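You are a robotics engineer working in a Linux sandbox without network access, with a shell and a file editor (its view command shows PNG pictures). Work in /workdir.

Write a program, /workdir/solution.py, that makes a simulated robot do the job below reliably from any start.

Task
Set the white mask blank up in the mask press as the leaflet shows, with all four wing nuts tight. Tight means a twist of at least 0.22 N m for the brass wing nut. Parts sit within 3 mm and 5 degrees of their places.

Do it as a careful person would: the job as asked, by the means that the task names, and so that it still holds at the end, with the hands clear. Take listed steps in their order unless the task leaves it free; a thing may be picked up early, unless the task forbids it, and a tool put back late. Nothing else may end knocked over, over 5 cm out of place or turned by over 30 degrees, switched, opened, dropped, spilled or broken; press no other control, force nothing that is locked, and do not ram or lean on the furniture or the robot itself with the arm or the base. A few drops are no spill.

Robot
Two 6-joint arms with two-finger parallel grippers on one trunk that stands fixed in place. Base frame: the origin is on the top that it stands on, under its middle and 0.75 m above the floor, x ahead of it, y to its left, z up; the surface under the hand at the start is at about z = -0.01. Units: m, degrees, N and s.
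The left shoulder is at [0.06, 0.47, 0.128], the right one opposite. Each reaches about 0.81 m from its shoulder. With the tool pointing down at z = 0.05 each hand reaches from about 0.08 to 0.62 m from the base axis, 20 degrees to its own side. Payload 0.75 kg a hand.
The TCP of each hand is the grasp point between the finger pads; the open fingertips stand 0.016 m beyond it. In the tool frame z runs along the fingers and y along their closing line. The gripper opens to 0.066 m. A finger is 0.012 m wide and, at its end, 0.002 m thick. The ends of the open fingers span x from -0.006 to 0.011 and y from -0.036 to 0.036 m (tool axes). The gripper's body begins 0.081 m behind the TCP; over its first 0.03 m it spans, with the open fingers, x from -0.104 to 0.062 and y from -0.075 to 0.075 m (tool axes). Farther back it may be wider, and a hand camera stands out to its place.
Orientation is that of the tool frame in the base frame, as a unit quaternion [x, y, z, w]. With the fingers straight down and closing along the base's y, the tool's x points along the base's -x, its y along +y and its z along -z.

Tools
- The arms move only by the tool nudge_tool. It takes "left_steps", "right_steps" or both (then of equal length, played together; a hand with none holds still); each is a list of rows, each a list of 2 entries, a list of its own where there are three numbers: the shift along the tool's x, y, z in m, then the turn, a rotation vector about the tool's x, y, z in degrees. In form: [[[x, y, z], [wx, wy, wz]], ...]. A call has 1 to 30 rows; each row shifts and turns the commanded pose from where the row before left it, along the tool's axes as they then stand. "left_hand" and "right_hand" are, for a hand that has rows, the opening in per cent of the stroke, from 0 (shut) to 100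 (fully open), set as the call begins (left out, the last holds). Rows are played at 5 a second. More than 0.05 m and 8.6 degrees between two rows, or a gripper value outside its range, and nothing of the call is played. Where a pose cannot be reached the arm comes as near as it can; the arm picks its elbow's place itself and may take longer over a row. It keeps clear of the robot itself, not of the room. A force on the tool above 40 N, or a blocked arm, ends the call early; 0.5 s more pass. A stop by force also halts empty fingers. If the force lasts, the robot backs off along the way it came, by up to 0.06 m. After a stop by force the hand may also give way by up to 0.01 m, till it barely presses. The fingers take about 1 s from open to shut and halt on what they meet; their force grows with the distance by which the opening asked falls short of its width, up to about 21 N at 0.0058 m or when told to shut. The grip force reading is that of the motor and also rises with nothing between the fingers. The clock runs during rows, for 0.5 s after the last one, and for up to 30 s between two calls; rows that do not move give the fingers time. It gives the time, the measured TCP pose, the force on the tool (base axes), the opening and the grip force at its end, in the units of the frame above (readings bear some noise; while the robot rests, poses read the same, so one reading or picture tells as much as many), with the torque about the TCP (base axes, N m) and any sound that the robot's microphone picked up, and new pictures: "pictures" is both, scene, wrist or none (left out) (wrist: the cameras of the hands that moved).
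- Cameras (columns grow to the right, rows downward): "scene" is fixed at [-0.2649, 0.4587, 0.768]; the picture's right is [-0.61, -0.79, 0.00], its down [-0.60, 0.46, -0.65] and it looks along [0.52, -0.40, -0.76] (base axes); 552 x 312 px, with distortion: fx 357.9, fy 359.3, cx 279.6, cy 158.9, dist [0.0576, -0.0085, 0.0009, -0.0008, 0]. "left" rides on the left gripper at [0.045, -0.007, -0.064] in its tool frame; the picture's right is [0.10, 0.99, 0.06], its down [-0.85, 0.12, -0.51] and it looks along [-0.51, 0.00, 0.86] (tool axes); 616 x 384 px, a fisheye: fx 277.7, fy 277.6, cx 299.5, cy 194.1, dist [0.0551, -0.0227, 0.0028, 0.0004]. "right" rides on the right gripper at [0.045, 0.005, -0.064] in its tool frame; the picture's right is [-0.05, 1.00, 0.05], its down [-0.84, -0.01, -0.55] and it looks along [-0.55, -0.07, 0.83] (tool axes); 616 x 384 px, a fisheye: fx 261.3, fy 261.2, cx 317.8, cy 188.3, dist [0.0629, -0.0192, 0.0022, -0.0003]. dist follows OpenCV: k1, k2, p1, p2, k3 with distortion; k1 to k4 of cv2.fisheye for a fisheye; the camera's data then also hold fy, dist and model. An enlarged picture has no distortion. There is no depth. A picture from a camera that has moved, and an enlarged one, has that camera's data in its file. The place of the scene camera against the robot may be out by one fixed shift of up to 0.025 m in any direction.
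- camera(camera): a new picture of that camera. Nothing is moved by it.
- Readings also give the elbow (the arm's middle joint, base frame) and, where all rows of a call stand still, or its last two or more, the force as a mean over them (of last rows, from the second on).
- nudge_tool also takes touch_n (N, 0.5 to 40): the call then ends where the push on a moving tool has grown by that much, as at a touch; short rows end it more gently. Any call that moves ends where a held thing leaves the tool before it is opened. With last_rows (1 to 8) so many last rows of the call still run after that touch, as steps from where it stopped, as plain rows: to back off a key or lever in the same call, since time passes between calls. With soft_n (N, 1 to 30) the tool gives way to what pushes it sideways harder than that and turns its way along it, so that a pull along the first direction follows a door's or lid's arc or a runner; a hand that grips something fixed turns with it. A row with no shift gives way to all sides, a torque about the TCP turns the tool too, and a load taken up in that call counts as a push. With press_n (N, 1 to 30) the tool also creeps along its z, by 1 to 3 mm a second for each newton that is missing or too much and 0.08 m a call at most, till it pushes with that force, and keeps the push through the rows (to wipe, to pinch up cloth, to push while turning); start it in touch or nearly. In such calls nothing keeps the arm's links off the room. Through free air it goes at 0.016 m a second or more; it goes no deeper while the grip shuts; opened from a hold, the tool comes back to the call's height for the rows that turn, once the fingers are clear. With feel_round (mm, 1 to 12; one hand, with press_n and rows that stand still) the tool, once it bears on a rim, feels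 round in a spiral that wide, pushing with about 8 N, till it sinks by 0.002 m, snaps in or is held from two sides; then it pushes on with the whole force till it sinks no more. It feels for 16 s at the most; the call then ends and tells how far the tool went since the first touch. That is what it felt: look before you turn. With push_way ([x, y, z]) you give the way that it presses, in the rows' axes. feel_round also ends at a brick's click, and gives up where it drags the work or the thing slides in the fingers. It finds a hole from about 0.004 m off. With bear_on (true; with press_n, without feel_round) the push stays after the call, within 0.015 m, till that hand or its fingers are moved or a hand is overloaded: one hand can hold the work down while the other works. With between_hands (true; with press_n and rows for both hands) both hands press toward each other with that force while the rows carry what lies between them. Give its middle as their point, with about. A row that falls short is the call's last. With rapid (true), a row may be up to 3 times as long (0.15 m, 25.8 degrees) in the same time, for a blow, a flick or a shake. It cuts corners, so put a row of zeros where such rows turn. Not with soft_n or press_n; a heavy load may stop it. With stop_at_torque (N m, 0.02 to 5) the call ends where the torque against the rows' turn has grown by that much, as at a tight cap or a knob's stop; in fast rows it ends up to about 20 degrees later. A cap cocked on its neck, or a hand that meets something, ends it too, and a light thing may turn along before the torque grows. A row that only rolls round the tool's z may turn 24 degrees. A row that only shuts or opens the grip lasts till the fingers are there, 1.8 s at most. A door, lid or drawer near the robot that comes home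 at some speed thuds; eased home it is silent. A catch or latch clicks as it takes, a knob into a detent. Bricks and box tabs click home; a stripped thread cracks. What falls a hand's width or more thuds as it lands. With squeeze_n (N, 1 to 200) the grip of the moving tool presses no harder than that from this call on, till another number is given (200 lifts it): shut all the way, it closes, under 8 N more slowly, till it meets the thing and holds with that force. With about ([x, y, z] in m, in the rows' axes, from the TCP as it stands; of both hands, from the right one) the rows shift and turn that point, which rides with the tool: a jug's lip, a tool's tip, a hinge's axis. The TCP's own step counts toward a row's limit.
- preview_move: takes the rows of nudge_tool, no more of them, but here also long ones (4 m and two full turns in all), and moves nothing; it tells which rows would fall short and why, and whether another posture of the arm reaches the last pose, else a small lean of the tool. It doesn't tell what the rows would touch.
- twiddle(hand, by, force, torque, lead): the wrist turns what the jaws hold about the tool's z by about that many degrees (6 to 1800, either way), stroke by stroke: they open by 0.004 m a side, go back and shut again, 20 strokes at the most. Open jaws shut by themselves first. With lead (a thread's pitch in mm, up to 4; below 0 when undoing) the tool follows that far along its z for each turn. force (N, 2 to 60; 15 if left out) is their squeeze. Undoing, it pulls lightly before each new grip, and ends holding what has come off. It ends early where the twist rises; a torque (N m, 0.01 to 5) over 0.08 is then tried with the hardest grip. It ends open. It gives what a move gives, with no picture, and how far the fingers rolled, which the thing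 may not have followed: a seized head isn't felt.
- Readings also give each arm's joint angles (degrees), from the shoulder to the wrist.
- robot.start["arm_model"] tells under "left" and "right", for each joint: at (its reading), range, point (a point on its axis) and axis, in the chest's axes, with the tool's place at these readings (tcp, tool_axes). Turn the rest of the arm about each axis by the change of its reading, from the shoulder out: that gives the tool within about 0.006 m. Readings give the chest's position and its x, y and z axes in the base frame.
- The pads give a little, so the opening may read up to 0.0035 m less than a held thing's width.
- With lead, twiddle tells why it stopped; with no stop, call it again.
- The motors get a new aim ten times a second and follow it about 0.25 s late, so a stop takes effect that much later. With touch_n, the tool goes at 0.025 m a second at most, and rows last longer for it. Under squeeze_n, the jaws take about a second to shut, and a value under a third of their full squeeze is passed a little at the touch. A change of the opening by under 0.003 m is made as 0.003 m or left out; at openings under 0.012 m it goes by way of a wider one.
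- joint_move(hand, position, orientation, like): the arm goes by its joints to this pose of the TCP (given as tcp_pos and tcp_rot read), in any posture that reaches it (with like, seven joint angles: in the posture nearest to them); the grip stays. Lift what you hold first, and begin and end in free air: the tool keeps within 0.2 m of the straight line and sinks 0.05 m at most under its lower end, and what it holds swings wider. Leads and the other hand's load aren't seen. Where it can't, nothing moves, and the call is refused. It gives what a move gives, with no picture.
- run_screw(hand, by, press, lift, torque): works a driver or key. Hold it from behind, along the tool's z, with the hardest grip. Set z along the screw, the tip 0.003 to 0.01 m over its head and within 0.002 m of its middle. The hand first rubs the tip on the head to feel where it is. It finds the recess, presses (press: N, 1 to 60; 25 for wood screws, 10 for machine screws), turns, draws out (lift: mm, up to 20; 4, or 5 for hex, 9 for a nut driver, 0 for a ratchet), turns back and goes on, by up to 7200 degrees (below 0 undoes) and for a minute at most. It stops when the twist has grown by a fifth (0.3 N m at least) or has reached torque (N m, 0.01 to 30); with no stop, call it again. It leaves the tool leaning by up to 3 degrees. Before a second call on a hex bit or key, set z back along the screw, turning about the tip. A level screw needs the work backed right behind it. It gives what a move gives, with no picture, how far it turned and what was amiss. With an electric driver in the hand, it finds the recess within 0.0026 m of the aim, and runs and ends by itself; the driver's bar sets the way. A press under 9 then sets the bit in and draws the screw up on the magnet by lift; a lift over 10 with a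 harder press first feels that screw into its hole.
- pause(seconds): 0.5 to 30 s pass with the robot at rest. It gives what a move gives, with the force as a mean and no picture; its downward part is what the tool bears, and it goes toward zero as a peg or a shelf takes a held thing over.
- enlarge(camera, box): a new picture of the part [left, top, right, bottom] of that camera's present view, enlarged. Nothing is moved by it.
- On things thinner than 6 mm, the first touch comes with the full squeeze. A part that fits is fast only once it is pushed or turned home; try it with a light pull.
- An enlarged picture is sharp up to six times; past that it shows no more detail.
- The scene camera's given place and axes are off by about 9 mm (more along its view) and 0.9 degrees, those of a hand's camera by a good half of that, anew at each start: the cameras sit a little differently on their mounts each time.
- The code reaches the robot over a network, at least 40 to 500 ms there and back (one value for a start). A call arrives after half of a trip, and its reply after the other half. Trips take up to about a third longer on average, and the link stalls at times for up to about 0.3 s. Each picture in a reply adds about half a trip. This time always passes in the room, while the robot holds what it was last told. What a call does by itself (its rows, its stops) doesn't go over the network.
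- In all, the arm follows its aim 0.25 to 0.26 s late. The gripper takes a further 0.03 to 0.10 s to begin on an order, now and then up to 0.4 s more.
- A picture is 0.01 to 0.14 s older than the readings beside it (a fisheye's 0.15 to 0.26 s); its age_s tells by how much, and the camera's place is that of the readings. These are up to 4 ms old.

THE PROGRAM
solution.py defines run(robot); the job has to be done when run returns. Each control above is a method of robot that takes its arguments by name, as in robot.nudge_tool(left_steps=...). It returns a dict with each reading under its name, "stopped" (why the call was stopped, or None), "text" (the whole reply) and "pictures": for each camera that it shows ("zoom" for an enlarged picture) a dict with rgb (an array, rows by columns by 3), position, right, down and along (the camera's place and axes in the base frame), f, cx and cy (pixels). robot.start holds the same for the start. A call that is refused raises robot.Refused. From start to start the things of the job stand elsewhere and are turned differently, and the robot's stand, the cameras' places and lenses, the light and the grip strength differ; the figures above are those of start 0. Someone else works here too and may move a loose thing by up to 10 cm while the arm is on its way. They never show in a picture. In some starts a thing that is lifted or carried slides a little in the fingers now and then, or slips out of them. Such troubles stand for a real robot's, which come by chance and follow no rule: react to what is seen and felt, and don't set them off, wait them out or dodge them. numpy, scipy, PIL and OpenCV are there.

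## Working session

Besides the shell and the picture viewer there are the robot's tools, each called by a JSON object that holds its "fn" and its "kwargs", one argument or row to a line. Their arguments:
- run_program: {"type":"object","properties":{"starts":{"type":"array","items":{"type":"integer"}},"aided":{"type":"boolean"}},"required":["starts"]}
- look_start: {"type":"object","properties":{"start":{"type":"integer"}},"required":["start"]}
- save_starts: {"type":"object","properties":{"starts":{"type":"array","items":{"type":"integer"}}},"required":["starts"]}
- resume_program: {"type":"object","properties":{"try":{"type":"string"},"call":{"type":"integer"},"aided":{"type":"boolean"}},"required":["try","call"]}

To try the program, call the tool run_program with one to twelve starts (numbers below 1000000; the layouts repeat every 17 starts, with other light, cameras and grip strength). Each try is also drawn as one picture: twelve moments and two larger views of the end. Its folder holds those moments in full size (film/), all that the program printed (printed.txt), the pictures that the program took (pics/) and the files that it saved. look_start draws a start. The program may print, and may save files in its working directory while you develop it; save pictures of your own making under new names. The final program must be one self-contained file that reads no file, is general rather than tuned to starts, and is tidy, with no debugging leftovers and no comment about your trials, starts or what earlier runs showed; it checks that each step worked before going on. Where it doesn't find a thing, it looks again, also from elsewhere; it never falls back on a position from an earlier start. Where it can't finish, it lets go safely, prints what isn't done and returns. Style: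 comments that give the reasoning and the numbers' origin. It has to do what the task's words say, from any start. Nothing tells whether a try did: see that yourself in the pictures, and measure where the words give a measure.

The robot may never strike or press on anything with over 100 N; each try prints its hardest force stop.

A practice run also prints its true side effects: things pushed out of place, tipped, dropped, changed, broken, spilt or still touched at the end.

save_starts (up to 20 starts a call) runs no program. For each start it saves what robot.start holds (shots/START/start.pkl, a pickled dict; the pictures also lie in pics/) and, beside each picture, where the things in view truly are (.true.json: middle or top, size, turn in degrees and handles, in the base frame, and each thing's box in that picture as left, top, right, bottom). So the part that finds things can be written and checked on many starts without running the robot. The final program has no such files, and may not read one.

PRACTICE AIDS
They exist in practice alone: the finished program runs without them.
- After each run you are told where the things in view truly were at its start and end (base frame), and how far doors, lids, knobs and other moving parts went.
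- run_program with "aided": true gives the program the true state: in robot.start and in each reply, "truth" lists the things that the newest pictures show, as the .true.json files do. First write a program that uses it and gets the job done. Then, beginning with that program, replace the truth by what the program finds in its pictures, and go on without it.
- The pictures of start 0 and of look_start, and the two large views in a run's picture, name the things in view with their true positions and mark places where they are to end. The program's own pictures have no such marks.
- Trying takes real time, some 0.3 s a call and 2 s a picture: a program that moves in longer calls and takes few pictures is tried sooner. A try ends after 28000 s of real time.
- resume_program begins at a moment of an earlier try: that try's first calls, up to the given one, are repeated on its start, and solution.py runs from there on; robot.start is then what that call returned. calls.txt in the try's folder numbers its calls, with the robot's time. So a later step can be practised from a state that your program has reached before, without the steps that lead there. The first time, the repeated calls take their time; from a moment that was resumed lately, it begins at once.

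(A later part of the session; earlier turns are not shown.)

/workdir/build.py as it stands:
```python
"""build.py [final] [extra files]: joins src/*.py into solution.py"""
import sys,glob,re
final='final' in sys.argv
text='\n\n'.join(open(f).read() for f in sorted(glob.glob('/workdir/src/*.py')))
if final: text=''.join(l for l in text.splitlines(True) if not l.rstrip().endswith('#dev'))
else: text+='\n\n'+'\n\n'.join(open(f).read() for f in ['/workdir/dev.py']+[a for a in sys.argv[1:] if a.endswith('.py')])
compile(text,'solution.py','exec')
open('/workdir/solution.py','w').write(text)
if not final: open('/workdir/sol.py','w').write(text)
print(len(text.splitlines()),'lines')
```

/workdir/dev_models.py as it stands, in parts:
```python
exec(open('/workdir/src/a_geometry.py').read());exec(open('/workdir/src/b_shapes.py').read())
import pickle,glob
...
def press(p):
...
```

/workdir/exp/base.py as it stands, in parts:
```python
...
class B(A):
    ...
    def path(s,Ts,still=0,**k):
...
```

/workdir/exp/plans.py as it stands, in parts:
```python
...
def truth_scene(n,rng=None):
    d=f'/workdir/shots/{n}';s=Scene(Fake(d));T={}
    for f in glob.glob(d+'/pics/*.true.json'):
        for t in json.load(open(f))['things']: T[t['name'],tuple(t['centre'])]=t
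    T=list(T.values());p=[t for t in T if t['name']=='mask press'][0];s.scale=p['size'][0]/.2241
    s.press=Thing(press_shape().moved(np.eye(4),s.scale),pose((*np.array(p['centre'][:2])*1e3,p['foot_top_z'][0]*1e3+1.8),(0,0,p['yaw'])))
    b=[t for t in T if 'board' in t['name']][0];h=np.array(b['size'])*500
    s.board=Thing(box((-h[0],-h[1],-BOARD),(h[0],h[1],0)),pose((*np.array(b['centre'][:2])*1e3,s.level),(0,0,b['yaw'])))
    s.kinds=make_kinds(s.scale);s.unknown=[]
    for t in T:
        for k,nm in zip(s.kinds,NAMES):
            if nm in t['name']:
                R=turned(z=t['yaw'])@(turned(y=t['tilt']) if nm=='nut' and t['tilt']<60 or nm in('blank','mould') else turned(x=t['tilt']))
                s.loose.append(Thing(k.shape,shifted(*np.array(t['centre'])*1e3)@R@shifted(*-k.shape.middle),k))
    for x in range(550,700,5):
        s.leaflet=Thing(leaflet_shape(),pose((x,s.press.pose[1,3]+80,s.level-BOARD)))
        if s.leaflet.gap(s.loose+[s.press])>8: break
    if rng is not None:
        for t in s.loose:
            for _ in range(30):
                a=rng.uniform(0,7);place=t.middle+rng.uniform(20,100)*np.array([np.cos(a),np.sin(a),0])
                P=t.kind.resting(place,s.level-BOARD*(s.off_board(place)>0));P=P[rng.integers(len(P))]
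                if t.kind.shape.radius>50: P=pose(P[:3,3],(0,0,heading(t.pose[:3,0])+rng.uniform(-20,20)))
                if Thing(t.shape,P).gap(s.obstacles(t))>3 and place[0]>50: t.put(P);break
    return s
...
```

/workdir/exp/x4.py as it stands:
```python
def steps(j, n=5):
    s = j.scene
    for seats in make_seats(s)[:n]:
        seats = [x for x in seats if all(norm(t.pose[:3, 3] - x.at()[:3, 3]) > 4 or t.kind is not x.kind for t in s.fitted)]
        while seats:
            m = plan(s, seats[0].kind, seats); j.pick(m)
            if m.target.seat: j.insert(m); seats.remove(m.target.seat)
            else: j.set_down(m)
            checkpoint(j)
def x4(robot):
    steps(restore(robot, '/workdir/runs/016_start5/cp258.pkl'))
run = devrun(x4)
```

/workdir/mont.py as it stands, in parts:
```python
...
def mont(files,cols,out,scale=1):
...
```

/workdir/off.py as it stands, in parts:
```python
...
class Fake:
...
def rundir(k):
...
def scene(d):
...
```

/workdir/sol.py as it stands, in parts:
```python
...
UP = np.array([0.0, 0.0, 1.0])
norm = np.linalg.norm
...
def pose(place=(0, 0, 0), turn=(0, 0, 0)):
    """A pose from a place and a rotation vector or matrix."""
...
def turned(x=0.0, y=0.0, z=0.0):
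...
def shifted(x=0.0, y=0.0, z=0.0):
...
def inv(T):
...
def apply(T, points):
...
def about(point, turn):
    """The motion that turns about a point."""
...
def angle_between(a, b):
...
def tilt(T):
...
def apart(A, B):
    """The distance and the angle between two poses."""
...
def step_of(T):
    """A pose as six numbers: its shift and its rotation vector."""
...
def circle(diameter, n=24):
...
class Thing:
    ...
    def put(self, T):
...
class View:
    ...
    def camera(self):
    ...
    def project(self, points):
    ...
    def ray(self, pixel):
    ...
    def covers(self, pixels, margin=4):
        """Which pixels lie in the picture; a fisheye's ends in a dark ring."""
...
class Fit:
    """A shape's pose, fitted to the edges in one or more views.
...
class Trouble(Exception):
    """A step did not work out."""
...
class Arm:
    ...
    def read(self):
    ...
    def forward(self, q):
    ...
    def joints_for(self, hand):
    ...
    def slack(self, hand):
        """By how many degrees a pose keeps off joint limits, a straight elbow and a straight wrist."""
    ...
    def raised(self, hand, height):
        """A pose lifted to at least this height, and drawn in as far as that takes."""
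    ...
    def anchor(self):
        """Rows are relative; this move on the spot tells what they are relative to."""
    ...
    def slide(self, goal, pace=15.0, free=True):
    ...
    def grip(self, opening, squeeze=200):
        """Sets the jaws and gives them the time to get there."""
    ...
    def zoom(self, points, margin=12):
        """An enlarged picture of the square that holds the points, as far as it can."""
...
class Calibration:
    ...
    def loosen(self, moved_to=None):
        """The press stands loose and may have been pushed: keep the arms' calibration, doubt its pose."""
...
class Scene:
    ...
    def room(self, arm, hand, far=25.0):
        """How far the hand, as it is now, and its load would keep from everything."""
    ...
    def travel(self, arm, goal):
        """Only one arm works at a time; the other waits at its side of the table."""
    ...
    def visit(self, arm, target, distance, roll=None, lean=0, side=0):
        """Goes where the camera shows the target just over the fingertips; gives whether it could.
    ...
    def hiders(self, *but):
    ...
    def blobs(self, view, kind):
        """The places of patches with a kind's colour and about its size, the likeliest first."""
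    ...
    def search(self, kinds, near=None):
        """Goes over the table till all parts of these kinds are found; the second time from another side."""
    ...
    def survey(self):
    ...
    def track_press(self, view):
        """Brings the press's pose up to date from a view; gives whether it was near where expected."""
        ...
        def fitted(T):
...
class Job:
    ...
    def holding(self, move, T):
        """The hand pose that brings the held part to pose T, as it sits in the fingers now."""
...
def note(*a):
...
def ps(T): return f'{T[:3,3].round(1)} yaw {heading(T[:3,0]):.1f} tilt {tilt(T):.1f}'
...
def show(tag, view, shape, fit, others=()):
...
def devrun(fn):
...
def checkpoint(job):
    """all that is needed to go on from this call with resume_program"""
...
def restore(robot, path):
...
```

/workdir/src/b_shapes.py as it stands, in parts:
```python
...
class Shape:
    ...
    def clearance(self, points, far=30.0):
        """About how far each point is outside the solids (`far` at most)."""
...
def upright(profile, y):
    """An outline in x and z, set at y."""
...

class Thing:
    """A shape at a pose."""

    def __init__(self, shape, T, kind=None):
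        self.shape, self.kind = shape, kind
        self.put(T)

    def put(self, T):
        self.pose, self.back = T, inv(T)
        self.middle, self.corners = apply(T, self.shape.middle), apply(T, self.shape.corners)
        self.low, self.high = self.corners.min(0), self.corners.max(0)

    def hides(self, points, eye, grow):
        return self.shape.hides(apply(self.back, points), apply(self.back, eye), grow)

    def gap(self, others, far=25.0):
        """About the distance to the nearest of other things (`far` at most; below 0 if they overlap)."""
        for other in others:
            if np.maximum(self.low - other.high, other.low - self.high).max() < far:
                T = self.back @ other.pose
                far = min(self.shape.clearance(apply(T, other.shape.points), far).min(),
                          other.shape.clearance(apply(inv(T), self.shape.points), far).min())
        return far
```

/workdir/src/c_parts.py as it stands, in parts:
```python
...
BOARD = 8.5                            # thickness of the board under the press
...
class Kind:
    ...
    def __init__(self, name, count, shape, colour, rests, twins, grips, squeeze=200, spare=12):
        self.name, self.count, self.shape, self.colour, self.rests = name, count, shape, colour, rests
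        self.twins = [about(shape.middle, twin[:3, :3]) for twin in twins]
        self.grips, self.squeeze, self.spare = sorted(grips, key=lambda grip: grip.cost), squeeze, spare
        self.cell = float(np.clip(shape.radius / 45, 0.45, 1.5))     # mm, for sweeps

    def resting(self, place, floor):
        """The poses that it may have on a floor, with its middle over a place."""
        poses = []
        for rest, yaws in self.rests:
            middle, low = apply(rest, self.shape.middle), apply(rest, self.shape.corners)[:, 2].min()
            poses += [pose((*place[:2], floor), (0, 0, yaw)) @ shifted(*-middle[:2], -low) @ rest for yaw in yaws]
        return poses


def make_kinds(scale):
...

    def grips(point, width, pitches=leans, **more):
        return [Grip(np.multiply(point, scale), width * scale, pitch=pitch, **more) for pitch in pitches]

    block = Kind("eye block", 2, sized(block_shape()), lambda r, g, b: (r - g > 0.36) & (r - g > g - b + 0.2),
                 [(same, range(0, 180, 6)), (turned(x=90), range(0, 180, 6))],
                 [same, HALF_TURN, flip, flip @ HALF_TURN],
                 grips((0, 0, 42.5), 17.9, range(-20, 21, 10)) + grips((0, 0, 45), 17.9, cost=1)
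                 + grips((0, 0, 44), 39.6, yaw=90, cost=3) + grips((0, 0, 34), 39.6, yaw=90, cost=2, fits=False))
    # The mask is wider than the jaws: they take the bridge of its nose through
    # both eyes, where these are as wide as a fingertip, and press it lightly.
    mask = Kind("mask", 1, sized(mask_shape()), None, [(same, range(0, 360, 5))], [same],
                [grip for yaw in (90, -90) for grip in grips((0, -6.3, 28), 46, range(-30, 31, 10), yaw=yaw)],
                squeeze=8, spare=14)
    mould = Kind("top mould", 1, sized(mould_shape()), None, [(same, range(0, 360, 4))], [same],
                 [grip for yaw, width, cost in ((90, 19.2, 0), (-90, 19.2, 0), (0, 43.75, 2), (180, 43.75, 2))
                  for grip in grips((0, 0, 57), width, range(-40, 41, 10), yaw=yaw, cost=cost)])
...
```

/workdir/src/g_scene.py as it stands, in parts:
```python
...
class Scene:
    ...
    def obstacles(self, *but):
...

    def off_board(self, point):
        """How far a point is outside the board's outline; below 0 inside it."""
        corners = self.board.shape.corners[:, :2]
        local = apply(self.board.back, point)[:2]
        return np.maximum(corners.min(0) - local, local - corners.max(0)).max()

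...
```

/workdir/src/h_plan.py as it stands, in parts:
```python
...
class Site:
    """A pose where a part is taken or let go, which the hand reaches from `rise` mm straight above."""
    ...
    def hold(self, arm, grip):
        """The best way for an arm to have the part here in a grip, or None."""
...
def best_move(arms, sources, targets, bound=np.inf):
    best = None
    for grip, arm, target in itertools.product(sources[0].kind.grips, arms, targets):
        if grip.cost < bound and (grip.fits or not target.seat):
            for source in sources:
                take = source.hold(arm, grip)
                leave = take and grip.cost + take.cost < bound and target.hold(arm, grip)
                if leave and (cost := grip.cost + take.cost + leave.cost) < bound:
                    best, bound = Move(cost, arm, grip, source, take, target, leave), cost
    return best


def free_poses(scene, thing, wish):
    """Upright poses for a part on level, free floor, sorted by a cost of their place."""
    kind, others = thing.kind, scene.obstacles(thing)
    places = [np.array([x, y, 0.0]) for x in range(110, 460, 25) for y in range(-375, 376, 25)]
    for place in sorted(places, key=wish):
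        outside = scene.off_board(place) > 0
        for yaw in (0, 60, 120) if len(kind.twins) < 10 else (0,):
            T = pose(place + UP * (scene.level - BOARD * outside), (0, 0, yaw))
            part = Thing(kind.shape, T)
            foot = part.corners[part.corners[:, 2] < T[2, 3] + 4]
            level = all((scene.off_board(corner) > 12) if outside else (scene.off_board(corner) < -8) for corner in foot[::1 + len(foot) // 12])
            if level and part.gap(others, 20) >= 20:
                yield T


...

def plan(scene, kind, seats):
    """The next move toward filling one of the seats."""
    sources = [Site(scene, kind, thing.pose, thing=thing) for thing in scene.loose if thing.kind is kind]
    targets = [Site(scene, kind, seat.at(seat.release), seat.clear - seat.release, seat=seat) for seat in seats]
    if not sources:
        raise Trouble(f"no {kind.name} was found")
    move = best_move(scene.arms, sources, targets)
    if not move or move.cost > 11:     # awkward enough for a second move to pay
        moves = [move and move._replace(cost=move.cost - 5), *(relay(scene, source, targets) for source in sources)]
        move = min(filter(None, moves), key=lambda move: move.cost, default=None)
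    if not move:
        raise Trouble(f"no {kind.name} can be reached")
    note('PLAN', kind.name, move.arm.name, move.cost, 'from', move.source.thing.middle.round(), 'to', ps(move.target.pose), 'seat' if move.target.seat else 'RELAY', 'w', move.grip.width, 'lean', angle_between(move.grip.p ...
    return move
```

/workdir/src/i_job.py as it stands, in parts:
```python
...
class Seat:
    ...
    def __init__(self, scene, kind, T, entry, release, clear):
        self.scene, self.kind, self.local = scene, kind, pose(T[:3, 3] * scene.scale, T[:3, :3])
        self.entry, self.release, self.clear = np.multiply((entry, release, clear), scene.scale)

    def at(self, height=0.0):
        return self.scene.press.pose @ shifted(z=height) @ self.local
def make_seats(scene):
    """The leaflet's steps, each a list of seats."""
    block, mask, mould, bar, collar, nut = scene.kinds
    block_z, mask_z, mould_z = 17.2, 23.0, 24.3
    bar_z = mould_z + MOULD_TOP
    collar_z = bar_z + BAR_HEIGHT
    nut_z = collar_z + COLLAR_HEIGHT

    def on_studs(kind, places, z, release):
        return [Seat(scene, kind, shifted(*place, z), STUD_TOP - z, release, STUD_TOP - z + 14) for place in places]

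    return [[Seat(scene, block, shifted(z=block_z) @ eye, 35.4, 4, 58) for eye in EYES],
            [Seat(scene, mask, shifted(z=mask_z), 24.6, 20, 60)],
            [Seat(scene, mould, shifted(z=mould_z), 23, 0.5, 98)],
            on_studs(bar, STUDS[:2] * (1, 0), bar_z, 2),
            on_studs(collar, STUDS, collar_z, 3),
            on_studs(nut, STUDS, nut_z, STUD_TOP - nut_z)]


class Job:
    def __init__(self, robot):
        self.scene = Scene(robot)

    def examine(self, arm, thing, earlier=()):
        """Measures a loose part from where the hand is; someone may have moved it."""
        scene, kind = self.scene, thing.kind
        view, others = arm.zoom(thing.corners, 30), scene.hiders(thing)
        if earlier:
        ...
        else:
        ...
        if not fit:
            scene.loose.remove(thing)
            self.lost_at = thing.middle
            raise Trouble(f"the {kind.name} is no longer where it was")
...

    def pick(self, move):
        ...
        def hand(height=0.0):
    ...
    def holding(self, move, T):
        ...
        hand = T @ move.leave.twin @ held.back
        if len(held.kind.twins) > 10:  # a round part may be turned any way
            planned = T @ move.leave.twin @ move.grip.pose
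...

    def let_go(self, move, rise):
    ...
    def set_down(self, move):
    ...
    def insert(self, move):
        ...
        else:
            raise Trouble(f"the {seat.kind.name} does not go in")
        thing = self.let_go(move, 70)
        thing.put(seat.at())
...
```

```bash
cd /workdir && python3 - <<'E'
p='exp/plans.py';s=open(p).read()
s=s.replace("b=[t for t in T if 'board' in t['name']][0]","b=([t for t in T if 'board' in t['name']]+[dict(size=[.73*s.scale,.245*s.scale],centre=[.315,0],yaw=-90)])[0]")
open(p,'w').write(s)
p='src/h_plan.py';s=open(p).read()
a=s.index('def free_poses');b=s.index('def plan(')
s=s[:a]+'''def free_poses(scene, thing, attitudes, wish):
    """Poses for a part on level, free floor, sorted by a cost of their place."""
    shape, others = thing.shape, scene.obstacles(thing)
    places = [np.array([x, y, 0.0]) for x in range(110, 460, 25) for y in range(-375, 376, 25)]
    for place in sorted(places, key=wish):
        outside = scene.off_board(place) > 0
        for attitude in attitudes:
            part = Thing(shape, standing(shape, attitude, place, scene.level - BOARD * outside))
            foot = part.corners[part.corners[:, 2] < part.low[2] + 4]
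            edge = scene.off_board(foot)
            if (edge.min() > 12 if outside else edge.max() < -8) and part.gap(others, 20) >= 20:
                yield part.pose


def relay(scene, source, targets):
    """The best move to a free spot where the part stands upright and can go on to the press."""
    kind, thing = source.kind, source.thing
    takers = [arm for arm in scene.arms if any(t.hold(arm, g) for t in targets for g in kind.grips[:8] if g.fits)]
    givers = [arm for arm in scene.arms if any(source.hold(arm, grip) for grip in kind.grips)]
    if not givers or not takers:
        return None

    def wish(place):                   # an arm works best some 0.38 m from its shoulder
        return norm(place - thing.middle) / 400 + sum(
            min((norm((place - arm.shoulder)[:2]) - 380) ** 2 for arm in arms) / 100 ** 2 for arms in (givers, takers))

    best, bound = None, np.inf
    uprights = [turned(z=yaw) for yaw in ((0,) if kind.round else (0, 60, 120))]
    for count, T in enumerate(free_poses(scene, thing, uprights, wish)):
        if count >= (12 if best else 90):
            break
        onward = best_move(takers, [Site(scene, kind, T, thing=thing)], targets, bound)
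        if onward:
            # A nut or collar that is let go leaning by this much still falls upright.
            leans = (0, 18, -18, 28, -28) if kind.shape.radius < 25 and tilt(source.pose) > 60 else (0,)
            poses = [standing(kind.shape, T @ turned(x=lean), T[:3, 3], T[2, 3]) for lean in leans]
            move = best_move(givers, [source], [Site(scene, kind, P, thing=thing) for P in poses], bound - onward.cost)
            if move:
                bound = move.cost + onward.cost
                best = move._replace(cost=bound)
    return best


def fetch(scene, source, targets):
    """For a part that is hemmed in: a move that keeps its attitude, to where a relay can take it up."""
    kind, thing = source.kind, source.thing
    attitudes = [turned(z=yaw) @ thing.pose for yaw in range(0, 360, 45)]
    others = scene.obstacles(thing)

    def wish(place):                   # as much room all round as there is
        return norm(place - thing.middle) / 5 - min(
            other.shape.clearance(apply(other.back, [place + 60 * UP]), 170).item() for other in others)

    if any(source.hold(arm, grip) for arm in scene.arms for grip in kind.grips):
        for T in itertools.islice(free_poses(scene, thing, attitudes, wish), 40):
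            stop = Site(scene, kind, T, thing=thing)
            if (move := best_move(scene.arms, [source], [stop])) and relay(scene, stop, targets):
                return move
    return None


'''+s[b:]
s=s.replace('''    if not move:
        raise Trouble(f"no {kind.name} can be reached")''','''    for source in sources:
        move = move or fetch(scene, source, targets)
    if not move:
        raise Trouble(f"no {kind.name} can be reached")''')
s=s.replace("seat.at(seat.release), seat.clear - seat.release,","seat.at(seat.release + 2), seat.clear - seat.release,")
open(p,'w').write(s)
p='src/g_scene.py';s=open(p).read()
s=s.replace('''    def off_board(self, point):
        """How far a point is outside the board's outline; below 0 inside it."""
        corners = self.board.shape.corners[:, :2]
        local = apply(self.board.back, point)[:2]
        return np.maximum(corners.min(0) - local, local - corners.max(0)).max()''','''    def off_board(self, points):
        """How far points are outside the board's outline; below 0 inside it."""
        corners = self.board.shape.corners[:, :2]
        local = apply(self.board.back, points)[..., :2]
        return np.maximum(corners.min(0) - local, local - corners.max(0)).max(-1)''')
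open(p,'w').write(s)
p='src/c_parts.py';s=open(p).read()
s=s.replace('''        poses = []
        for rest, yaws in self.rests:
            middle, low = apply(rest, self.shape.middle), apply(rest, self.shape.corners)[:, 2].min()
            poses += [pose((*place[:2], floor), (0, 0, yaw)) @ shifted(*-middle[:2], -low) @ rest for yaw in yaws]
        return poses
''','''        return [standing(self.shape, turned(z=yaw) @ rest, place, floor) for rest, yaws in self.rests for yaw in yaws]
''')
s=s.replace('''        self.twins = [about(shape.middle, twin[:3, :3]) for twin in twins]
''','''        self.twins, self.round = [about(shape.middle, twin[:3, :3]) for twin in twins], len(twins) > 10
''')
s=s.replace("grips((0, 0, 34), 39.6, yaw=90, cost=2, fits=False))","grips((0, 0, 34), 39.6, range(-90, 91, 10), yaw=90, cost=2, fits=False))")
open(p,'w').write(s)
p='src/b_shapes.py';s=open(p).read()
s=s.replace('''class Thing:''','''def standing(shape, attitude, place, floor):
    """The pose of a shape that is turned like `attitude` and rests on a floor, its middle over a place."""
    middle, low = apply(attitude, shape.middle), apply(attitude, shape.corners)[:, 2].min()
    return shifted(*place[:2] - middle[:2], floor - low) @ attitude


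class Thing:''')
open(p,'w').write(s)
p='src/i_job.py';s=open(p).read()
s=s.replace("if len(held.kind.twins) > 10:  # a round part may be turned any way","if held.kind.round:            # it may be turned any way")
s=s.replace("24.6, 20, 60","26.2, 20.5, 60")
open(p,'w').write(s)
E
python3 build.py exp/x4.py; (./py exp/plans.py 0 0 1 2 3 4 5 6 7 8 > tmp/p1.txt 2>&1 & ./py exp/plans.py 0 9 10 11 12 13 14 15 16 > tmp/p2.txt 2>&1; wait); cat tmp/p1.txt tmp/p2.txt
```

```text
1746 lines
0 9s/7 l1 l2 | l6 | r1 | r1 r2 | l1 l2 l3 l17 | l1 l1 r10 >l8 r1 |
1 8s/2 r1 l2 | l9 | r1 | r1 r2 | l1 l1 l4 l6 | l1 >l3 l2 >r11 r2 >r14 r7 |
2 4s/1 l1 l1 | l5 | r2 | r1 r7 | l1 l1 l2 l4 | l1 l1 >l4 l2 FAIL[wing nut [ 505.2 -233.5    4.1] yaw -73.0 tilt 121.0] |
3 2s/0 l1 l2 | l6 | r1 | r1 r1 | l1 l1 l2 l3 | l1 l1 l2 |
4 4s/1 l1 l3 | l6 | r1 | r1 r2 | l1 l2 l3 l5 | l1 l2 >l13 r7 >l18 r6 |
5 5s/1 l1 l2 | l5 | r2 | r1 >r3 l1 | l1 l1 r1 l3 | l1 r2 l4 >l3 r1 |
6 30s/16 l1 >r11 >r12 r1 | l6 | r1 | r1 r2 | l1 l2 l4 r8 | l1 l6 >l10 r2 FAIL[wing nut [ 167.1 -235.7   12.5] yaw -88.0 tilt 121.0] |
7 4s/1 l1 l1 | l6 | r2 | r1 >r3 l1 | l1 l2 l2 l4 | l1 l1 l2 >r12 r1 |
8 3s/1 l1 l1 | l7 | r3 | r4 r4 | l1 l1 l1 l2 | l1 l1 l2 l11 |
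9 3s/1 l1 l2 | l5 | r1 | r1 r3 | l1 l1 l2 l5 | l1 l1 >r6 r4 >l14 r5 |
10 3s/1 l1 >l10 r2 | l6 | r1 | r1 r2 | l1 l1 l3 l4 | l1 l1 >r3 r1 FAIL[wing nut [164.  371.   -4.1] yaw 17.0 tilt 0.0] |
11 6s/2 l2 >l17 l3 | >l7 r5 | r1 | r1 FAIL[clamp bar [ 235.  -419.     3.4] yaw -169.0 tilt 0.0] | l1 l2 r4 l7 | l1 l3 r3 FAIL[wing nut [182. 259.  -5.] yaw -73.0 tilt 0.0] |
12 4s/1 l1 l2 | l6 | r1 | r1 r7 | l1 l1 l2 l10 | l1 l2 >l3 r1 >r10 r5 |
13 7s/2 l1 r2 | l10 | r1 | r1 r3 | l1 l1 l4 r5 | l1 l2 >r2 r1 >l9 r3 |
14 7s/2 l1 >l10 r2 | l6 | r1 | r1 r2 | l1 l1 l3 l5 | l1 l1 r4 >l16 r7 |
15 7s/1 l1 l1 | l5 | r5 | r2 >r3 l1 | l1 r1 l2 l4 | l1 l4 >l4 l1 >r13 l2 |
16 4s/1 l1 l2 | l6 | r1 | r1 r2 | l1 l2 l4 l5 | l1 l1 >l9 r5 >r9 r1 |
```

```bash
cd /workdir && python3 - <<'E'
p='src/i_job.py';s=open(p).read()
s=s.replace('''        self.entry, self.release, self.clear = np.multiply((entry, release, clear), scene.scale)
''','''        self.entry, self.release, self.clear = np.multiply((entry, release, clear), scene.scale)
        self.part = None
''')
s=s.replace('''        self.scene = Scene(robot)
''','''        self.robot, self.scene = robot, Scene(robot)
        self.last_seen = None          # where the part in work was last known to be
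        self.taken_at = None           # the hand's pose as it gripped that part
''')
s=s.replace("self.lost_at","self.last_seen")
s=s.replace('''        self.last_seen = thing.middle
        # The jaws''','''        self.last_seen, self.taken_at = thing.middle, arm.hand
        # The jaws''')
a=s.index("        thing = self.let_go(move, 70)")
s=s[:a]+'''        self.check_seated(arm, self.let_go(move, 70), seat)

    def check_seated(self, arm, thing, seat):
        scene = self.scene
        thing.put(seat.at())
        scene.fitted.append(thing)
        scene.visit(arm, thing.middle, 130 + thing.shape.radius)
        view = arm.zoom([thing.middle], 200)
        scene.calibration.loosen()
        scene.track_press(view)
        others = scene.hiders(thing)
        fit = Fit([view], thing.shape, thing.pose, 3, (3, 3, 5, 3, 3, 3), others)
        show('seated', view, thing.shape, fit, others)  #dev
        note('SEATED', seat.kind.name, step_of(inv(seat.at()) @ fit.pose))  #dev
        distance, angle = apart(*(T @ pose(thing.shape.middle) for T in (fit.pose, seat.at())))
        if fit.score < 0.65 or distance > 2.8 or angle > 4.5:
            scene.fitted.remove(thing)
            raise Trouble(f"the {seat.kind.name} does not sit right")
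        seat.part = thing

    def recover(self):
        """After a trouble: puts back what is still held, and draws the hands up."""
        scene = self.scene
        for arm in scene.arms:
            if arm.held and arm.opening < 2:
                self.last_seen, arm.held = arm.hand[:3, 3], None
            if arm.hand[2, 3] < 170:
                arm.slide(arm.raised(arm.hand, arm.hand[2, 3] + 45), 6, free=False)
                arm.anchor()
            if arm.held:
                scene.travel(arm, arm.raised(self.taken_at, self.taken_at[2, 3] + 40))
                arm.slide(shifted(z=2) @ self.taken_at, 5, free=False)
                arm.grip(arm.opening + 12)
                self.last_seen, arm.held = arm.hand[:3, 3], None
                arm.slide(arm.raised(arm.hand, arm.hand[2, 3] + 60), 8)

    def fill(self, seats):
        """Does one step of the leaflet."""
        scene, kind, troubles = self.scene, seats[0].kind, 0
        while empty := [seat for seat in seats if not seat.part]:
            try:
                scene.search([kind], self.last_seen)
                move = plan(scene, kind, empty)
                self.pick(move)
                self.insert(move) if move.target.seat else self.set_down(move)
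                checkpoint(self)  #dev
            except Trouble as trouble:
                note('TROUBLE', trouble)  #dev
                troubles += 1
                if troubles > 4 * len(seats):
                    raise
                self.recover()
'''
open(p,'w').write(s)
E
cat > exp/x4.py <<'E'
def steps(j, n=5):
    s = j.scene; j.steps = make_seats(s)
    for seats in j.steps:
        for x in seats: x.part = next((t for t in s.fitted if norm(t.pose[:2, 3] - x.at()[:2, 3]) < 4 and t.kind is x.kind), None)
    for seats in j.steps[:n]: j.fill(seats)
def x4(robot):
    j = Job(robot); j.scene.survey(); checkpoint(j); steps(j)
run = devrun(x4)
E
python3 build.py exp/x4.py
```

```text
1786 lines
```

{"fn": "run_program", "kwargs": {
  "starts": [5,9],
  "aided": true
}}

```text
start 5: the program ran to its end; ended at 732 s after 484 calls; force stops 0; side effects: mp bar1 is still touched; picture: runs/018_start5/film.png
truly, at the start (base frame, m): mask press middle [0.297, 0.021, 0.063], turned -94.0 degrees; red eye block middle [0.335, 0.307, 0.032], turned -104.0 degrees; red eye block middle [0.241, 0.419, 0.023], turned 122.0 degrees; white mask blank middle [0.463, 0.298, 0.024], turned 172.0 degrees; wooden top mould middle [0.347, -0.269, 0.042], turned -85.0 degrees; blue clamp bar middle [0.241, -0.276, 0.012], turned 175.0 degrees; blue clamp bar middle [0.179, -0.297, 0.012], turned 157.0 degrees; black collar middle [0.161, -0.132, 0.002], turned -158.0 degrees; black collar middle [0.287, 0.2, 0.011], turned -65.0 degrees; black collar middle [0.261, 0.264, 0.011], turned 65.0 degrees; black collar middle [0.447, 0.39, 0.002], turned 108.0 degrees; brass wing nut middle [0.299, 0.242, 0.016], turned 83.0 degrees; brass wing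 nut middle [0.298, 0.329, 0.016], turned -76.0 degrees; brass wing nut middle [0.315, 0.364, 0.016], turned -167.0 degrees; brass wing nut middle [0.206, -0.18, 0.016], turned -8.0 degrees; press project board middle [0.316, -0.001, 0.001], turned -94.0 degrees
truly, at the end (base frame, m): mask press middle [0.297, 0.021, 0.063], turned -94.0 degrees; red eye block middle [0.296, 0.059, 0.052], turned -105.0 degrees; red eye block middle [0.291, -0.018, 0.052], turned 97.0 degrees; white mask blank middle [0.301, 0.02, 0.055], turned -94.0 degrees; wooden top mould middle [0.298, 0.021, 0.07], turned -94.0 degrees; blue clamp bar middle [0.292, -0.058, 0.091], turned -94.0 degrees; blue clamp bar middle [0.176, -0.31, 0.052], turned 148.0 degrees; black collar middle [0.161, -0.132, 0.002], turned -158.0 degrees; black collar middle [0.287, 0.2, 0.011], turned -65.0 degrees; black collar middle [0.261, 0.264, 0.011], turned 65.0 degrees; black collar middle [0.447, 0.39, 0.002], turned 108.0 degrees; brass wing nut middle [0.299, 0.242, 0.016], turned 83.0 degrees; brass wing nut middle [0.298, 0.329, 0.016], turned -76.0 degrees; brass wing nut middle [0.315, 0.364, 0.016], turned -167.0 degrees; brass wing nut middle [0.206, -0.18, 0.016], turned -8.0 degrees; press project board middle [0.316, -0.001, 0.001], turned -94.0 degrees
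   !! stop stopped in row 6 (right hand): the held thing left the tool; the commanded pose is now the measured one []
   !! stop stopped in row 6 (right hand): the held thing left the tool; the commanded pose is now the measured one []
in x4
    j = Job(robot); j.scene.survey(); checkpoint(j); steps(j)
                                                     ~~~~~^^^
  File "solution.py", line 1783, in steps
    for seats in j.steps[:n]: j.fill(seats)
                              ~~~~~~^^^^^^^
  File "solution.py", line 1683, in fill
    self.insert(move) if move.target.seat else self.set_down(move)
                                               ~~~~~~~~~~~~~^^^^^^
  File "solution.py", line 1590, in set_down
    scene.travel(arm, self.holding(move, shifted(z=30) @ T))
    ~~~~~~~~~~~~^^^^^^^^^^^^^^^^^^^^^^^^^^^^^^^^^^^^^^^^^^^^
  File "solution.py", line 1050, in travel
    arm.follow(self.route(arm, goal), pace=25 if arm.held else 40)
               ~~~~~~~~~~^^^^^^^^^^^
  File "solution.py", line 1043, in route
    raise Trouble(f"the {arm.name} arm has no clear way")
<run_path>.Trouble: the right arm has no clear way

start 9: the program ran to its end; ended at 562 s after 506 calls; force stops 0; side effects: none; picture: runs/018_start9/film.png
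truly, at the start (base frame, m): mask press middle [0.253, 0.0, 0.062], turned -84.0 degrees; red eye block middle [0.245, 0.196, 0.033], turned -100.0 degrees; red eye block middle [0.257, 0.411, 0.024], turned 161.0 degrees; white mask blank middle [0.326, 0.23, 0.03], turned 93.0 degrees; wooden top mould middle [0.306, -0.254, 0.042], turned -84.0 degrees; blue clamp bar middle [0.216, -0.28, 0.013], turned -162.0 degrees; blue clamp bar middle [0.126, -0.29, 0.011], turned -159.0 degrees; black collar middle [0.126, 0.273, 0.004], turned 96.0 degrees; black collar middle [0.198, 0.285, 0.013], turned -54.0 degrees; black collar middle [0.122, 0.351, 0.004], turned 130.0 degrees; black collar middle [0.358, 0.405, 0.004], turned 126.0 degrees; brass wing nut middle [0.231, 0.256, 0.018], turned -168.0 degrees; brass wing nut middle [0.249, 0.321, 0.018], turned 86.0 degrees; brass wing nut middle [0.192, 0.404, 0.009], turned -102.0 degrees; brass wing nut middle [0.126, -0.15, 0.009], turned 160.0 degrees; press leaflet middle [0.549, 0.071, 0.132], turned -91.0 degrees
truly, at the end (base frame, m): mask press middle [0.253, 0.0, 0.062], turned -84.0 degrees; red eye block middle [0.245, 0.036, 0.052], turned -93.0 degrees; red eye block middle [0.254, -0.036, 0.052], turned 108.0 degrees; white mask blank middle [0.257, 0.001, 0.054], turned -84.0 degrees; wooden top mould middle [0.253, 0.0, 0.069], turned -84.0 degrees; blue clamp bar middle [0.262, -0.074, 0.089], turned -84.0 degrees; blue clamp bar middle [0.246, 0.076, 0.089], turned -84.0 degrees; black collar middle [0.194, -0.083, 0.099], turned -12.0 degrees; black collar middle [0.313, 0.083, 0.099], turned 53.0 degrees; black collar middle [0.122, 0.351, 0.004], turned 130.0 degrees; black collar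 middle [0.178, 0.067, 0.099], turned 161.0 degrees; brass wing nut middle [0.231, 0.256, 0.018], turned -168.0 degrees; brass wing nut middle [0.249, 0.321, 0.018], turned 86.0 degrees; brass wing nut middle [0.192, 0.404, 0.009], turned -102.0 degrees; brass wing nut middle [0.126, -0.15, 0.009], turned 160.0 degrees; press project board middle [0.268, -0.003, 0.003], turned -90.0 degrees
Traceback (most recent call last):
  File "solution.py", line 1743, in run
    try: fn(Spy(robot))
         ~~^^^^^^^^^^^^
  File "solution.py", line 1785, in x4
    j = Job(robot); j.scene.survey(); checkpoint(j); steps(j)
                                                     ~~~~~^^^
  File "solution.py", line 1783, in steps
    for seats in j.steps[:n]: j.fill(seats)
                              ~~~~~~^^^^^^^
  File "solution.py", line 1681, in fill
    move = plan(scene, kind, empty)
  File "solution.py", line 1472, in plan
    raise Trouble(f"no {kind.name} can be reached")
<run_path>.Trouble: no collar can be reached
```

```bash
cd /workdir && for d in runs/018*; do echo $d; grep "PLAN\|SEATED\|TROUBLE\|SOUND\|END\|Error" $d/log.txt | cut -c1-150; done
```

```text
runs/018_start5
 116s c106 PLAN eye block left 1.08 from [341. 303.  33.] to [299.9  56.3  32.5] yaw -104.2 tilt 0.0 seat w 18.62 lean 0.00 0.50 0.59
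 160s c141 SEATED eye block [-0.31  0.26  0.1  -0.05 -0.04 -0.18]
 160s c141 PLAN eye block left 1.70 from [248. 417.  24.] to [294.  -20.6  32.6] yaw -84.2 tilt 0.1 seat w 18.62 lean 0.00 0.78 0.92
 201s c176 SEATED eye block [-1.24 -1.82  1.02 -1.78  1.38  1.71]
 201s c176 PLAN mask left 5.51 from [469. 297.  25.] to [301.1  17.4  55.7] yaw -94.2 tilt 0.1 seat w 47.84 lean 0.00 0.68 4.84
 249s c206 SEATED mask [-0.23  0.2  -0.24  1.58 -0.16 -0.12]
 249s c206 PLAN top mould right 1.62 from [ 349. -272.   42.] to [301.2  17.7  36.1] yaw -94.2 tilt 0.1 seat w 19.97 lean 10.00 0.65 0.86
 263s c218 TROUBLE the right arm was stopped
 269s c224 PLAN top mould right 1.64 from [ 348. -272.   42.] to [301.2  17.7  36.1] yaw -94.2 tilt 0.1 seat w 19.97 lean 10.00 0.67 0.86
 321s c261 SEATED top mould [-0.01  0.66  0.29  0.23 -0.01 -0.01]
 321s c261 PLAN clamp bar right 1.42 from [ 244. -278.   10.] to [295.2 -61.5  89.5] yaw -94.2 tilt 0.1 seat w 19.66 lean 0.00 0.70 0.72
 360s c291 SEATED clamp bar [-0.59 -0.25  0.3   1.49 -0.16  0.06]
 360s c291 PLAN clamp bar right 2.82 from [ 181. -299.   10.] to [135.   25.   -1.9] yaw 0.0 tilt 0.0 RELAY w 19.66 lean 0.00 0.79 0.76
 374s c302 TROUBLE the right arm was stopped
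 383s c308 PLAN clamp bar right 2.80 from [ 183. -302.   11.] to [135.   25.   -1.9] yaw 0.0 tilt 0.0 RELAY w 19.66 lean 0.00 0.77 0.76
 399s c322 TROUBLE the right arm has no clear way
 415s c332 PLAN clamp bar right 2.81 from [ 182. -303.   11.] to [135.   25.   -1.9] yaw 0.0 tilt 0.0 RELAY w 19.66 lean 0.00 0.78 0.76
 429s c345 TROUBLE the right arm has no clear way
 443s c355 PLAN clamp bar right 2.81 from [ 182. -303.   11.] to [135.   25.   -1.9] yaw 0.0 tilt 0.0 RELAY w 19.66 lean 0.00 0.78 0.76
 457s c368 TROUBLE the right arm has no clear way
 471s c378 PLAN clamp bar right 2.82 from [ 182. -305.   11.] to [135.   25.   -1.9] yaw 0.0 tilt 0.0 RELAY w 19.66 lean 0.00 0.79 0.76
 485s c392 TROUBLE the right arm has no clear way
 499s c402 PLAN clamp bar right 2.82 from [ 182. -306.   11.] to [135.   25.   -1.9] yaw 0.0 tilt 0.0 RELAY w 19.66 lean 0.00 0.79 0.76
 513s c415 TROUBLE the right arm has no clear way
 528s c425 PLAN clamp bar right 2.83 from [ 180. -308.   11.] to [135.   25.   -1.9] yaw 0.0 tilt 0.0 RELAY w 19.66 lean 0.00 0.80 0.76
 541s c438 TROUBLE the right arm has no clear way
 556s c448 PLAN clamp bar right 2.84 from [ 178. -309.   11.] to [135.   25.   -1.9] yaw 0.0 tilt 0.0 RELAY w 19.66 lean 0.00 0.81 0.76
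 569s c461 TROUBLE the right arm has no clear way
 585s c471 PLAN clamp bar right 2.85 from [ 178. -310.   11.] to [135.   25.   -1.9] yaw 0.0 tilt 0.0 RELAY w 19.66 lean 0.00 0.82 0.76
 599s c484 TROUBLE the right arm has no clear way
 599s c484 END cpu 24.15
runs/018_start9
 160s c160 PLAN eye block left 1.09 from [247. 196.  34.] to [248.1  35.3  34.6] yaw -93.8 tilt 0.0 seat w 17.69 lean 0.00 0.51 0.58
 191s c196 SEATED eye block [-1.09 -1.75  0.41 -1.91  1.21  0.57]
 191s c196 PLAN eye block left 1.66 from [260. 410.  25.] to [256.1 -37.6  34.5] yaw -73.7 tilt 0.1 seat w 17.69 lean 0.00 0.73 0.93
 237s c240 SEATED eye block [ 0.46  0.51 -0.67  0.5  -0.33 -0.26]
 238s c240 PLAN mask left 5.35 from [332. 229.  31.] to [256.1  -0.8  56.8] yaw -83.8 tilt 0.1 seat w 45.47 lean 0.00 0.52 4.83
 276s c273 SEATED mask [-0.47  0.36 -0.39  1.89 -0.28  0.03]
 276s c273 PLAN top mould right 1.16 from [ 308. -255.   43.] to [255.8  -0.6  38.2] yaw -83.8 tilt 0.0 seat w 18.98 lean 0.00 0.49 0.67
 318s c307 SEATED top mould [ 0.09 -0.1   0.16  0.11 -0.45 -0.11]
 319s c307 PLAN clamp bar right 1.36 from [ 218. -280.   14.] to [263.8 -75.7  88.7] yaw -83.7 tilt 0.0 seat w 18.68 lean 0.00 0.71 0.66
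 326s c315 TROUBLE the clamp bar is no longer where it was
 334s c321 PLAN clamp bar right 1.28 from [ 286. -261.   13.] to [263.8 -75.7  88.7] yaw -83.7 tilt 0.0 seat w 18.68 lean 0.00 0.63 0.66
 383s c360 SEATED clamp bar [-0.33  1.18 -0.28  0.79 -0.06 -0.01]
 383s c360 PLAN clamp bar right 8.40 from [ 129. -291.   10.] to [248.1  74.   88.8] yaw -83.8 tilt 0.1 seat w 18.68 lean 10.00 6.00 1.30
 431s c401 SEATED clamp bar [-1.2   0.86 -1.69 -0.25  2.28 -0.03]
 432s c401 PLAN collar left 1.12 from [360. 404.   8.] to [180.5  66.4 101.3] yaw -83.8 tilt 0.1 seat w 17.86 lean 0.00 0.65 0.47
 467s c432 SEATED collar [-0.2  -0.06 -1.51  0.98  1.04 -0.38]
 467s c432 PLAN collar left 1.22 from [200. 284.  14.] to [314.8  81.3 102. ] yaw -83.6 tilt 0.0 seat w 17.86 lean 0.00 0.69 0.52
 498s c465 SEATED collar [-0.27  0.56 -1.81  0.97  0.44  0.12]
 498s c465 PLAN collar left 2.12 from [128. 273.   8.] to [196.5 -83.4 102.2] yaw -83.7 tilt 0.1 seat w 17.86 lean 10.00 0.96 1.06
 545s c506 SEATED collar [ 0.55 -0.42 -0.71  1.66  0.35  0.17]
 545s c506 TROUBLE no collar can be reached
 546s c506 TROUBLE no collar can be reached
 546s c506 TROUBLE no collar can be reached
 546s c506 TROUBLE no collar can be reached
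 546s c506 TROUBLE no collar can be reached
 546s c506 TROUBLE no collar can be reached
 546s c506 TROUBLE no collar can be reached
 546s c506 TROUBLE no collar can be reached
 546s c506 TROUBLE no collar can be reached
 546s c506 TROUBLE no collar can be reached
 547s c506 TROUBLE no collar can be reached
 547s c506 TROUBLE no collar can be reached
 547s c506 TROUBLE no collar can be reached
 547s c506 TROUBLE no collar can be reached
 547s c506 TROUBLE no collar can be reached
 547s c506 TROUBLE no collar can be reached
 547s c506 TROUBLE no collar can be reached
 547s c506 END cpu 22.83
```

```bash
cd /workdir && cat >> off.py <<'E'
def job(k,n=None):
    d=rundir(k);cps=sorted(int(os.path.basename(f)[2:-4]) for f in glob.glob(d+'/cp*.pkl'))
    j=restore(Fake(d),f'{d}/cp{n or cps[-1]}.pkl');s=j.scene;s.d=d;j.steps=make_seats(s)
    for seats in j.steps:
        for x in seats: x.part = next((t for t in s.fitted if norm(t.pose[:2, 3] - x.at()[:2, 3]) < 4 and t.kind is x.kind), None)
    return j,s
def put_arm(a,hand,opening):
    R=a.forward(a.joints_for(hand));a.reply={f'{a.name}_tcp_pos':R[:3,3]/1000,f'{a.name}_tcp_rot':Rotation.from_matrix(R[:3,:3]).as_quat(),f'{a.name}_width':opening/1000}
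E
cat > tmp/t.py <<'E'
from off import *
j,s=job('018_start9')
for t in s.loose: print(t.kind.name,ps(t.pose),t.middle)
k=s.kinds[4];t=[t for t in s.loose if t.kind is k][0];S=Site(s,k,t.pose,thing=t);a=s.arms[0]
print(s.level,S.floor,[ (round(angle_between(g.pose[:3,2],-UP)),round(h.cost,1) if (h:=S.hold(a,g)) else None) for g in k.grips])
j,s=job('018_start5')
m=plan(s,s.kinds[3],[x for x in j.steps[3] if not x.part]);a=m.arm
put_arm(a,shifted(z=40)@m.source.pose@m.take.twin@m.grip.pose,19);a.held=Thing(m.source.kind.shape,inv(m.grip.pose),m.source.kind)
g=j.holding(m,shifted(z=30)@m.target.pose)
for e in (a.hand,g):
  for h in (0,110,150,190,230,270): H=a.raised(e,h);print(h,a.joints_for(H),s.room(a,H),a.slack(H))
E
./py tmp/t.py
```

```text
wing nut [194.4 403.3  -0.2] yaw 77.4 tilt 0.2 [194.44 403.32   9.84]
wing nut [250.8 320.5  10.4] yaw 86.2 tilt 0.8 [250.69 320.53  20.42]
wing nut [232.8 255.2  10.6] yaw 11.2 tilt 1.2 [233.02 255.34  20.61]
wing nut [ 128.7 -153.1   -2.1] yaw 159.8 tilt 0.9 [ 128.57 -153.04    7.91]
collar [509.3  74.4   4.4] yaw 129.6 tilt 81.7 [512.83  77.36   5.04]
10.218729913129497 -4.476974930257262 [(0, None), (10, None), (10, None), (20, None), (20, None), (30, None), (30, None), (0, None), (10, None), (10, None), (20, None), (20, None), (40, None), (40, None), (30, None), (30, None), (40, None), (40, None), (50, None), (50, None), (50, None), (50, None), (60, None), (60, None), (60, None), (60, None)]
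   1s c291 PLAN clamp bar right 2.82 from [ 181. -299.   10.] to [135.   25.   -1.9] yaw 0.0 tilt 0.0 RELAY w 19.66 lean 0.00 0.79 0.76
0 [ 55.81 -17.75 142.14   0.02  55.4  -11.7 ] 16.851288814222286 32.85850655882797
110 [ 55.82 -23.23 136.16   0.12  66.86 -11.9 ] 16.851288814222258 38.84404001112844
150 [ 55.82 -26.06 130.2    0.17  75.65 -12.03] 16.8512888142223 44.796206915986374
190 [ 55.83 -27.53 123.49   0.19  83.83 -12.14] 16.851288814222286 39.17185396227923
230 [ 55.83 -27.84 116.06   0.19  91.57 -12.24] 21.645735672553542 31.430381968331744
270 [ 55.83 -27.12 107.87   0.19  99.04 -12.34] 25.0 23.956169274038288
0 [81.55 34.9  73.36  1.01 72.04 -9.99] 25.0 32.10376029197604
110 [81.55 31.67 66.35  1.01 82.28 -9.98] 25.0 35.33081008447573
150 [81.54 30.91 59.96  1.01 89.43 -9.98] 25.0 33.57390485842909
190 [81.54 31.47 51.35  1.01 97.47 -9.98] 25.0 25.528286558322804
230 [ 81.54  34.25  38.74   1.01 107.31  -9.98] 25.0 15.500180303652812
270 [ 81.53  32.45  33.76   1.02 114.08  -9.98] 22.156507449792514 8.915098826184504
```

```bash
cd /workdir && d=runs/018_start9; grep -B1 "FOUND collar" $d/log.txt | cut -c1-150; grep -c rec_lar $d/log.txt; grep "rec_lar" $d/log.txt | awk '$7>0.55' | cut -c1-150; grep leaflet $d/log.txt
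```

```text
  71s c62 v21 rec_lar[0.96_0.79_0.90_0.91] l score 0.96 n 78 [359.9 403.7   3.1] yaw 7.9 tilt 0.5
  71s c62 FOUND collar [359.86 403.7    7.75] [359.9 403.7   3.1] yaw 7.9 tilt 0.5
--
  84s c78 v29 rec_lar[0.98_0.77_0.69_0.87] l score 0.98 n 80 [200.3 284.    9.4] yaw 0.7 tilt 0.4
  84s c78 FOUND collar [200.24 283.97  14.05] [200.3 284.    9.4] yaw 0.7 tilt 0.4
  86s c80 v30 rec_lar[0.95_0.70_0.80_0.76] l score 0.95 n 79 [127.8 272.7   3.1] yaw -0.4 tilt 0.3
  86s c80 FOUND collar [127.77 272.72   7.81] [127.8 272.7   3.1] yaw -0.4 tilt 0.3
--
 160s c160 v69 rec_lar[0.76_0.58_0.58_0.54] l score 0.76 n 42 [509.3  74.4   4.4] yaw 129.6 tilt 81.7
 160s c160 FOUND collar [512.83  77.36   5.04] [509.3  74.4   4.4] yaw 129.6 tilt 81.7
31
  71s c62 v21 rec_lar[0.96_0.79_0.90_0.91] l score 0.96 n 78 [359.9 403.7   3.1] yaw 7.9 tilt 0.5
  84s c78 v29 rec_lar[0.98_0.77_0.69_0.87] l score 0.98 n 80 [200.3 284.    9.4] yaw 0.7 tilt 0.4
  86s c80 v30 rec_lar[0.95_0.70_0.80_0.76] l score 0.95 n 79 [127.8 272.7   3.1] yaw -0.4 tilt 0.3
 160s c160 v69 rec_lar[0.76_0.58_0.58_0.54] l score 0.76 n 42 [509.3  74.4   4.4] yaw 129.6 tilt 81.7
 438s c406 v110 rec_lar[0.96] l score 0.96 n 78 [360.3 404.2   1.2] yaw 8.2 tilt 0.1
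 471s c436 v116 rec_lar[0.96] l score 0.96 n 77 [200.1 284.3   9.8] yaw 1.0 tilt 0.2
 505s c470 v122 rec_lar[0.96] l score 0.96 n 77 [128.1 272.2   0.8] yaw -1.6 tilt 0.1
  63s c54 v17 leaflet l score 0.81 n 83 [561.5  70.7   2. ] yaw -1.3 tilt 0.5
```

```bash
cd /workdir && cat > tmp/t.py <<'E'
from off import *
j,s=job('018_start9',160);ims=[]
k=s.kinds[4];s.loose=[t for t in s.loose if t.middle[0]<500]
for n in range(18,69):
    v=view(s,n)
    p=v.project(np.array([124,350,5.]))
    if v.lens is not None and v.covers(p) and norm(v.camera[:2,3]-(124,350))<250:
        im=v.rgb[:,:,::-1].copy();cv2.circle(im,tuple(p.astype(int)),16,(0,255,0),1);ims.append(im)
        print(n,v.camera[:3,3],v.ray(p)[2],[(round(o,1),q.round()) for o,q in s.blobs(v,k)])
ims.append(cv2.resize(cv2.imread(glob.glob(s.d+'/o069*')[0]),(384,384)))
mont(ims,3,'tmp/a.png')
E
./py tmp/t.py
```

```text
24 [ 92.98 350.06 320.63] -0.9952043417647278 [(np.float64(0.9), array([309., 257.,   9.])), (np.float64(2.4), array([254., 333.,   9.])), (np.float64(2.6), array([253., 307.,   9.]))]
32 [ 91.29 120.95 321.33] -0.8071293368033633 [(np.float64(0.8), array([310., 260.,   9.])), (np.float64(1.3), array([313., 195.,   9.])), (np.float64(2.3), array([227., 253.,   9.])), (np.float64(2.6), array([ 141., -146.,    9.])), (np.float64(2.9), array([314., 122.,   9.]))]
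55 [130.11 419.61 320.26] -0.9763057298647533 [(np.float64(2.8), array([249., 255.,   9.])), (np.float64(2.8), array([224., 249.,   9.])), (np.float64(2.9), array([252., 330.,   9.])), (np.float64(3.1), array([194., 403.,   9.]))]
```

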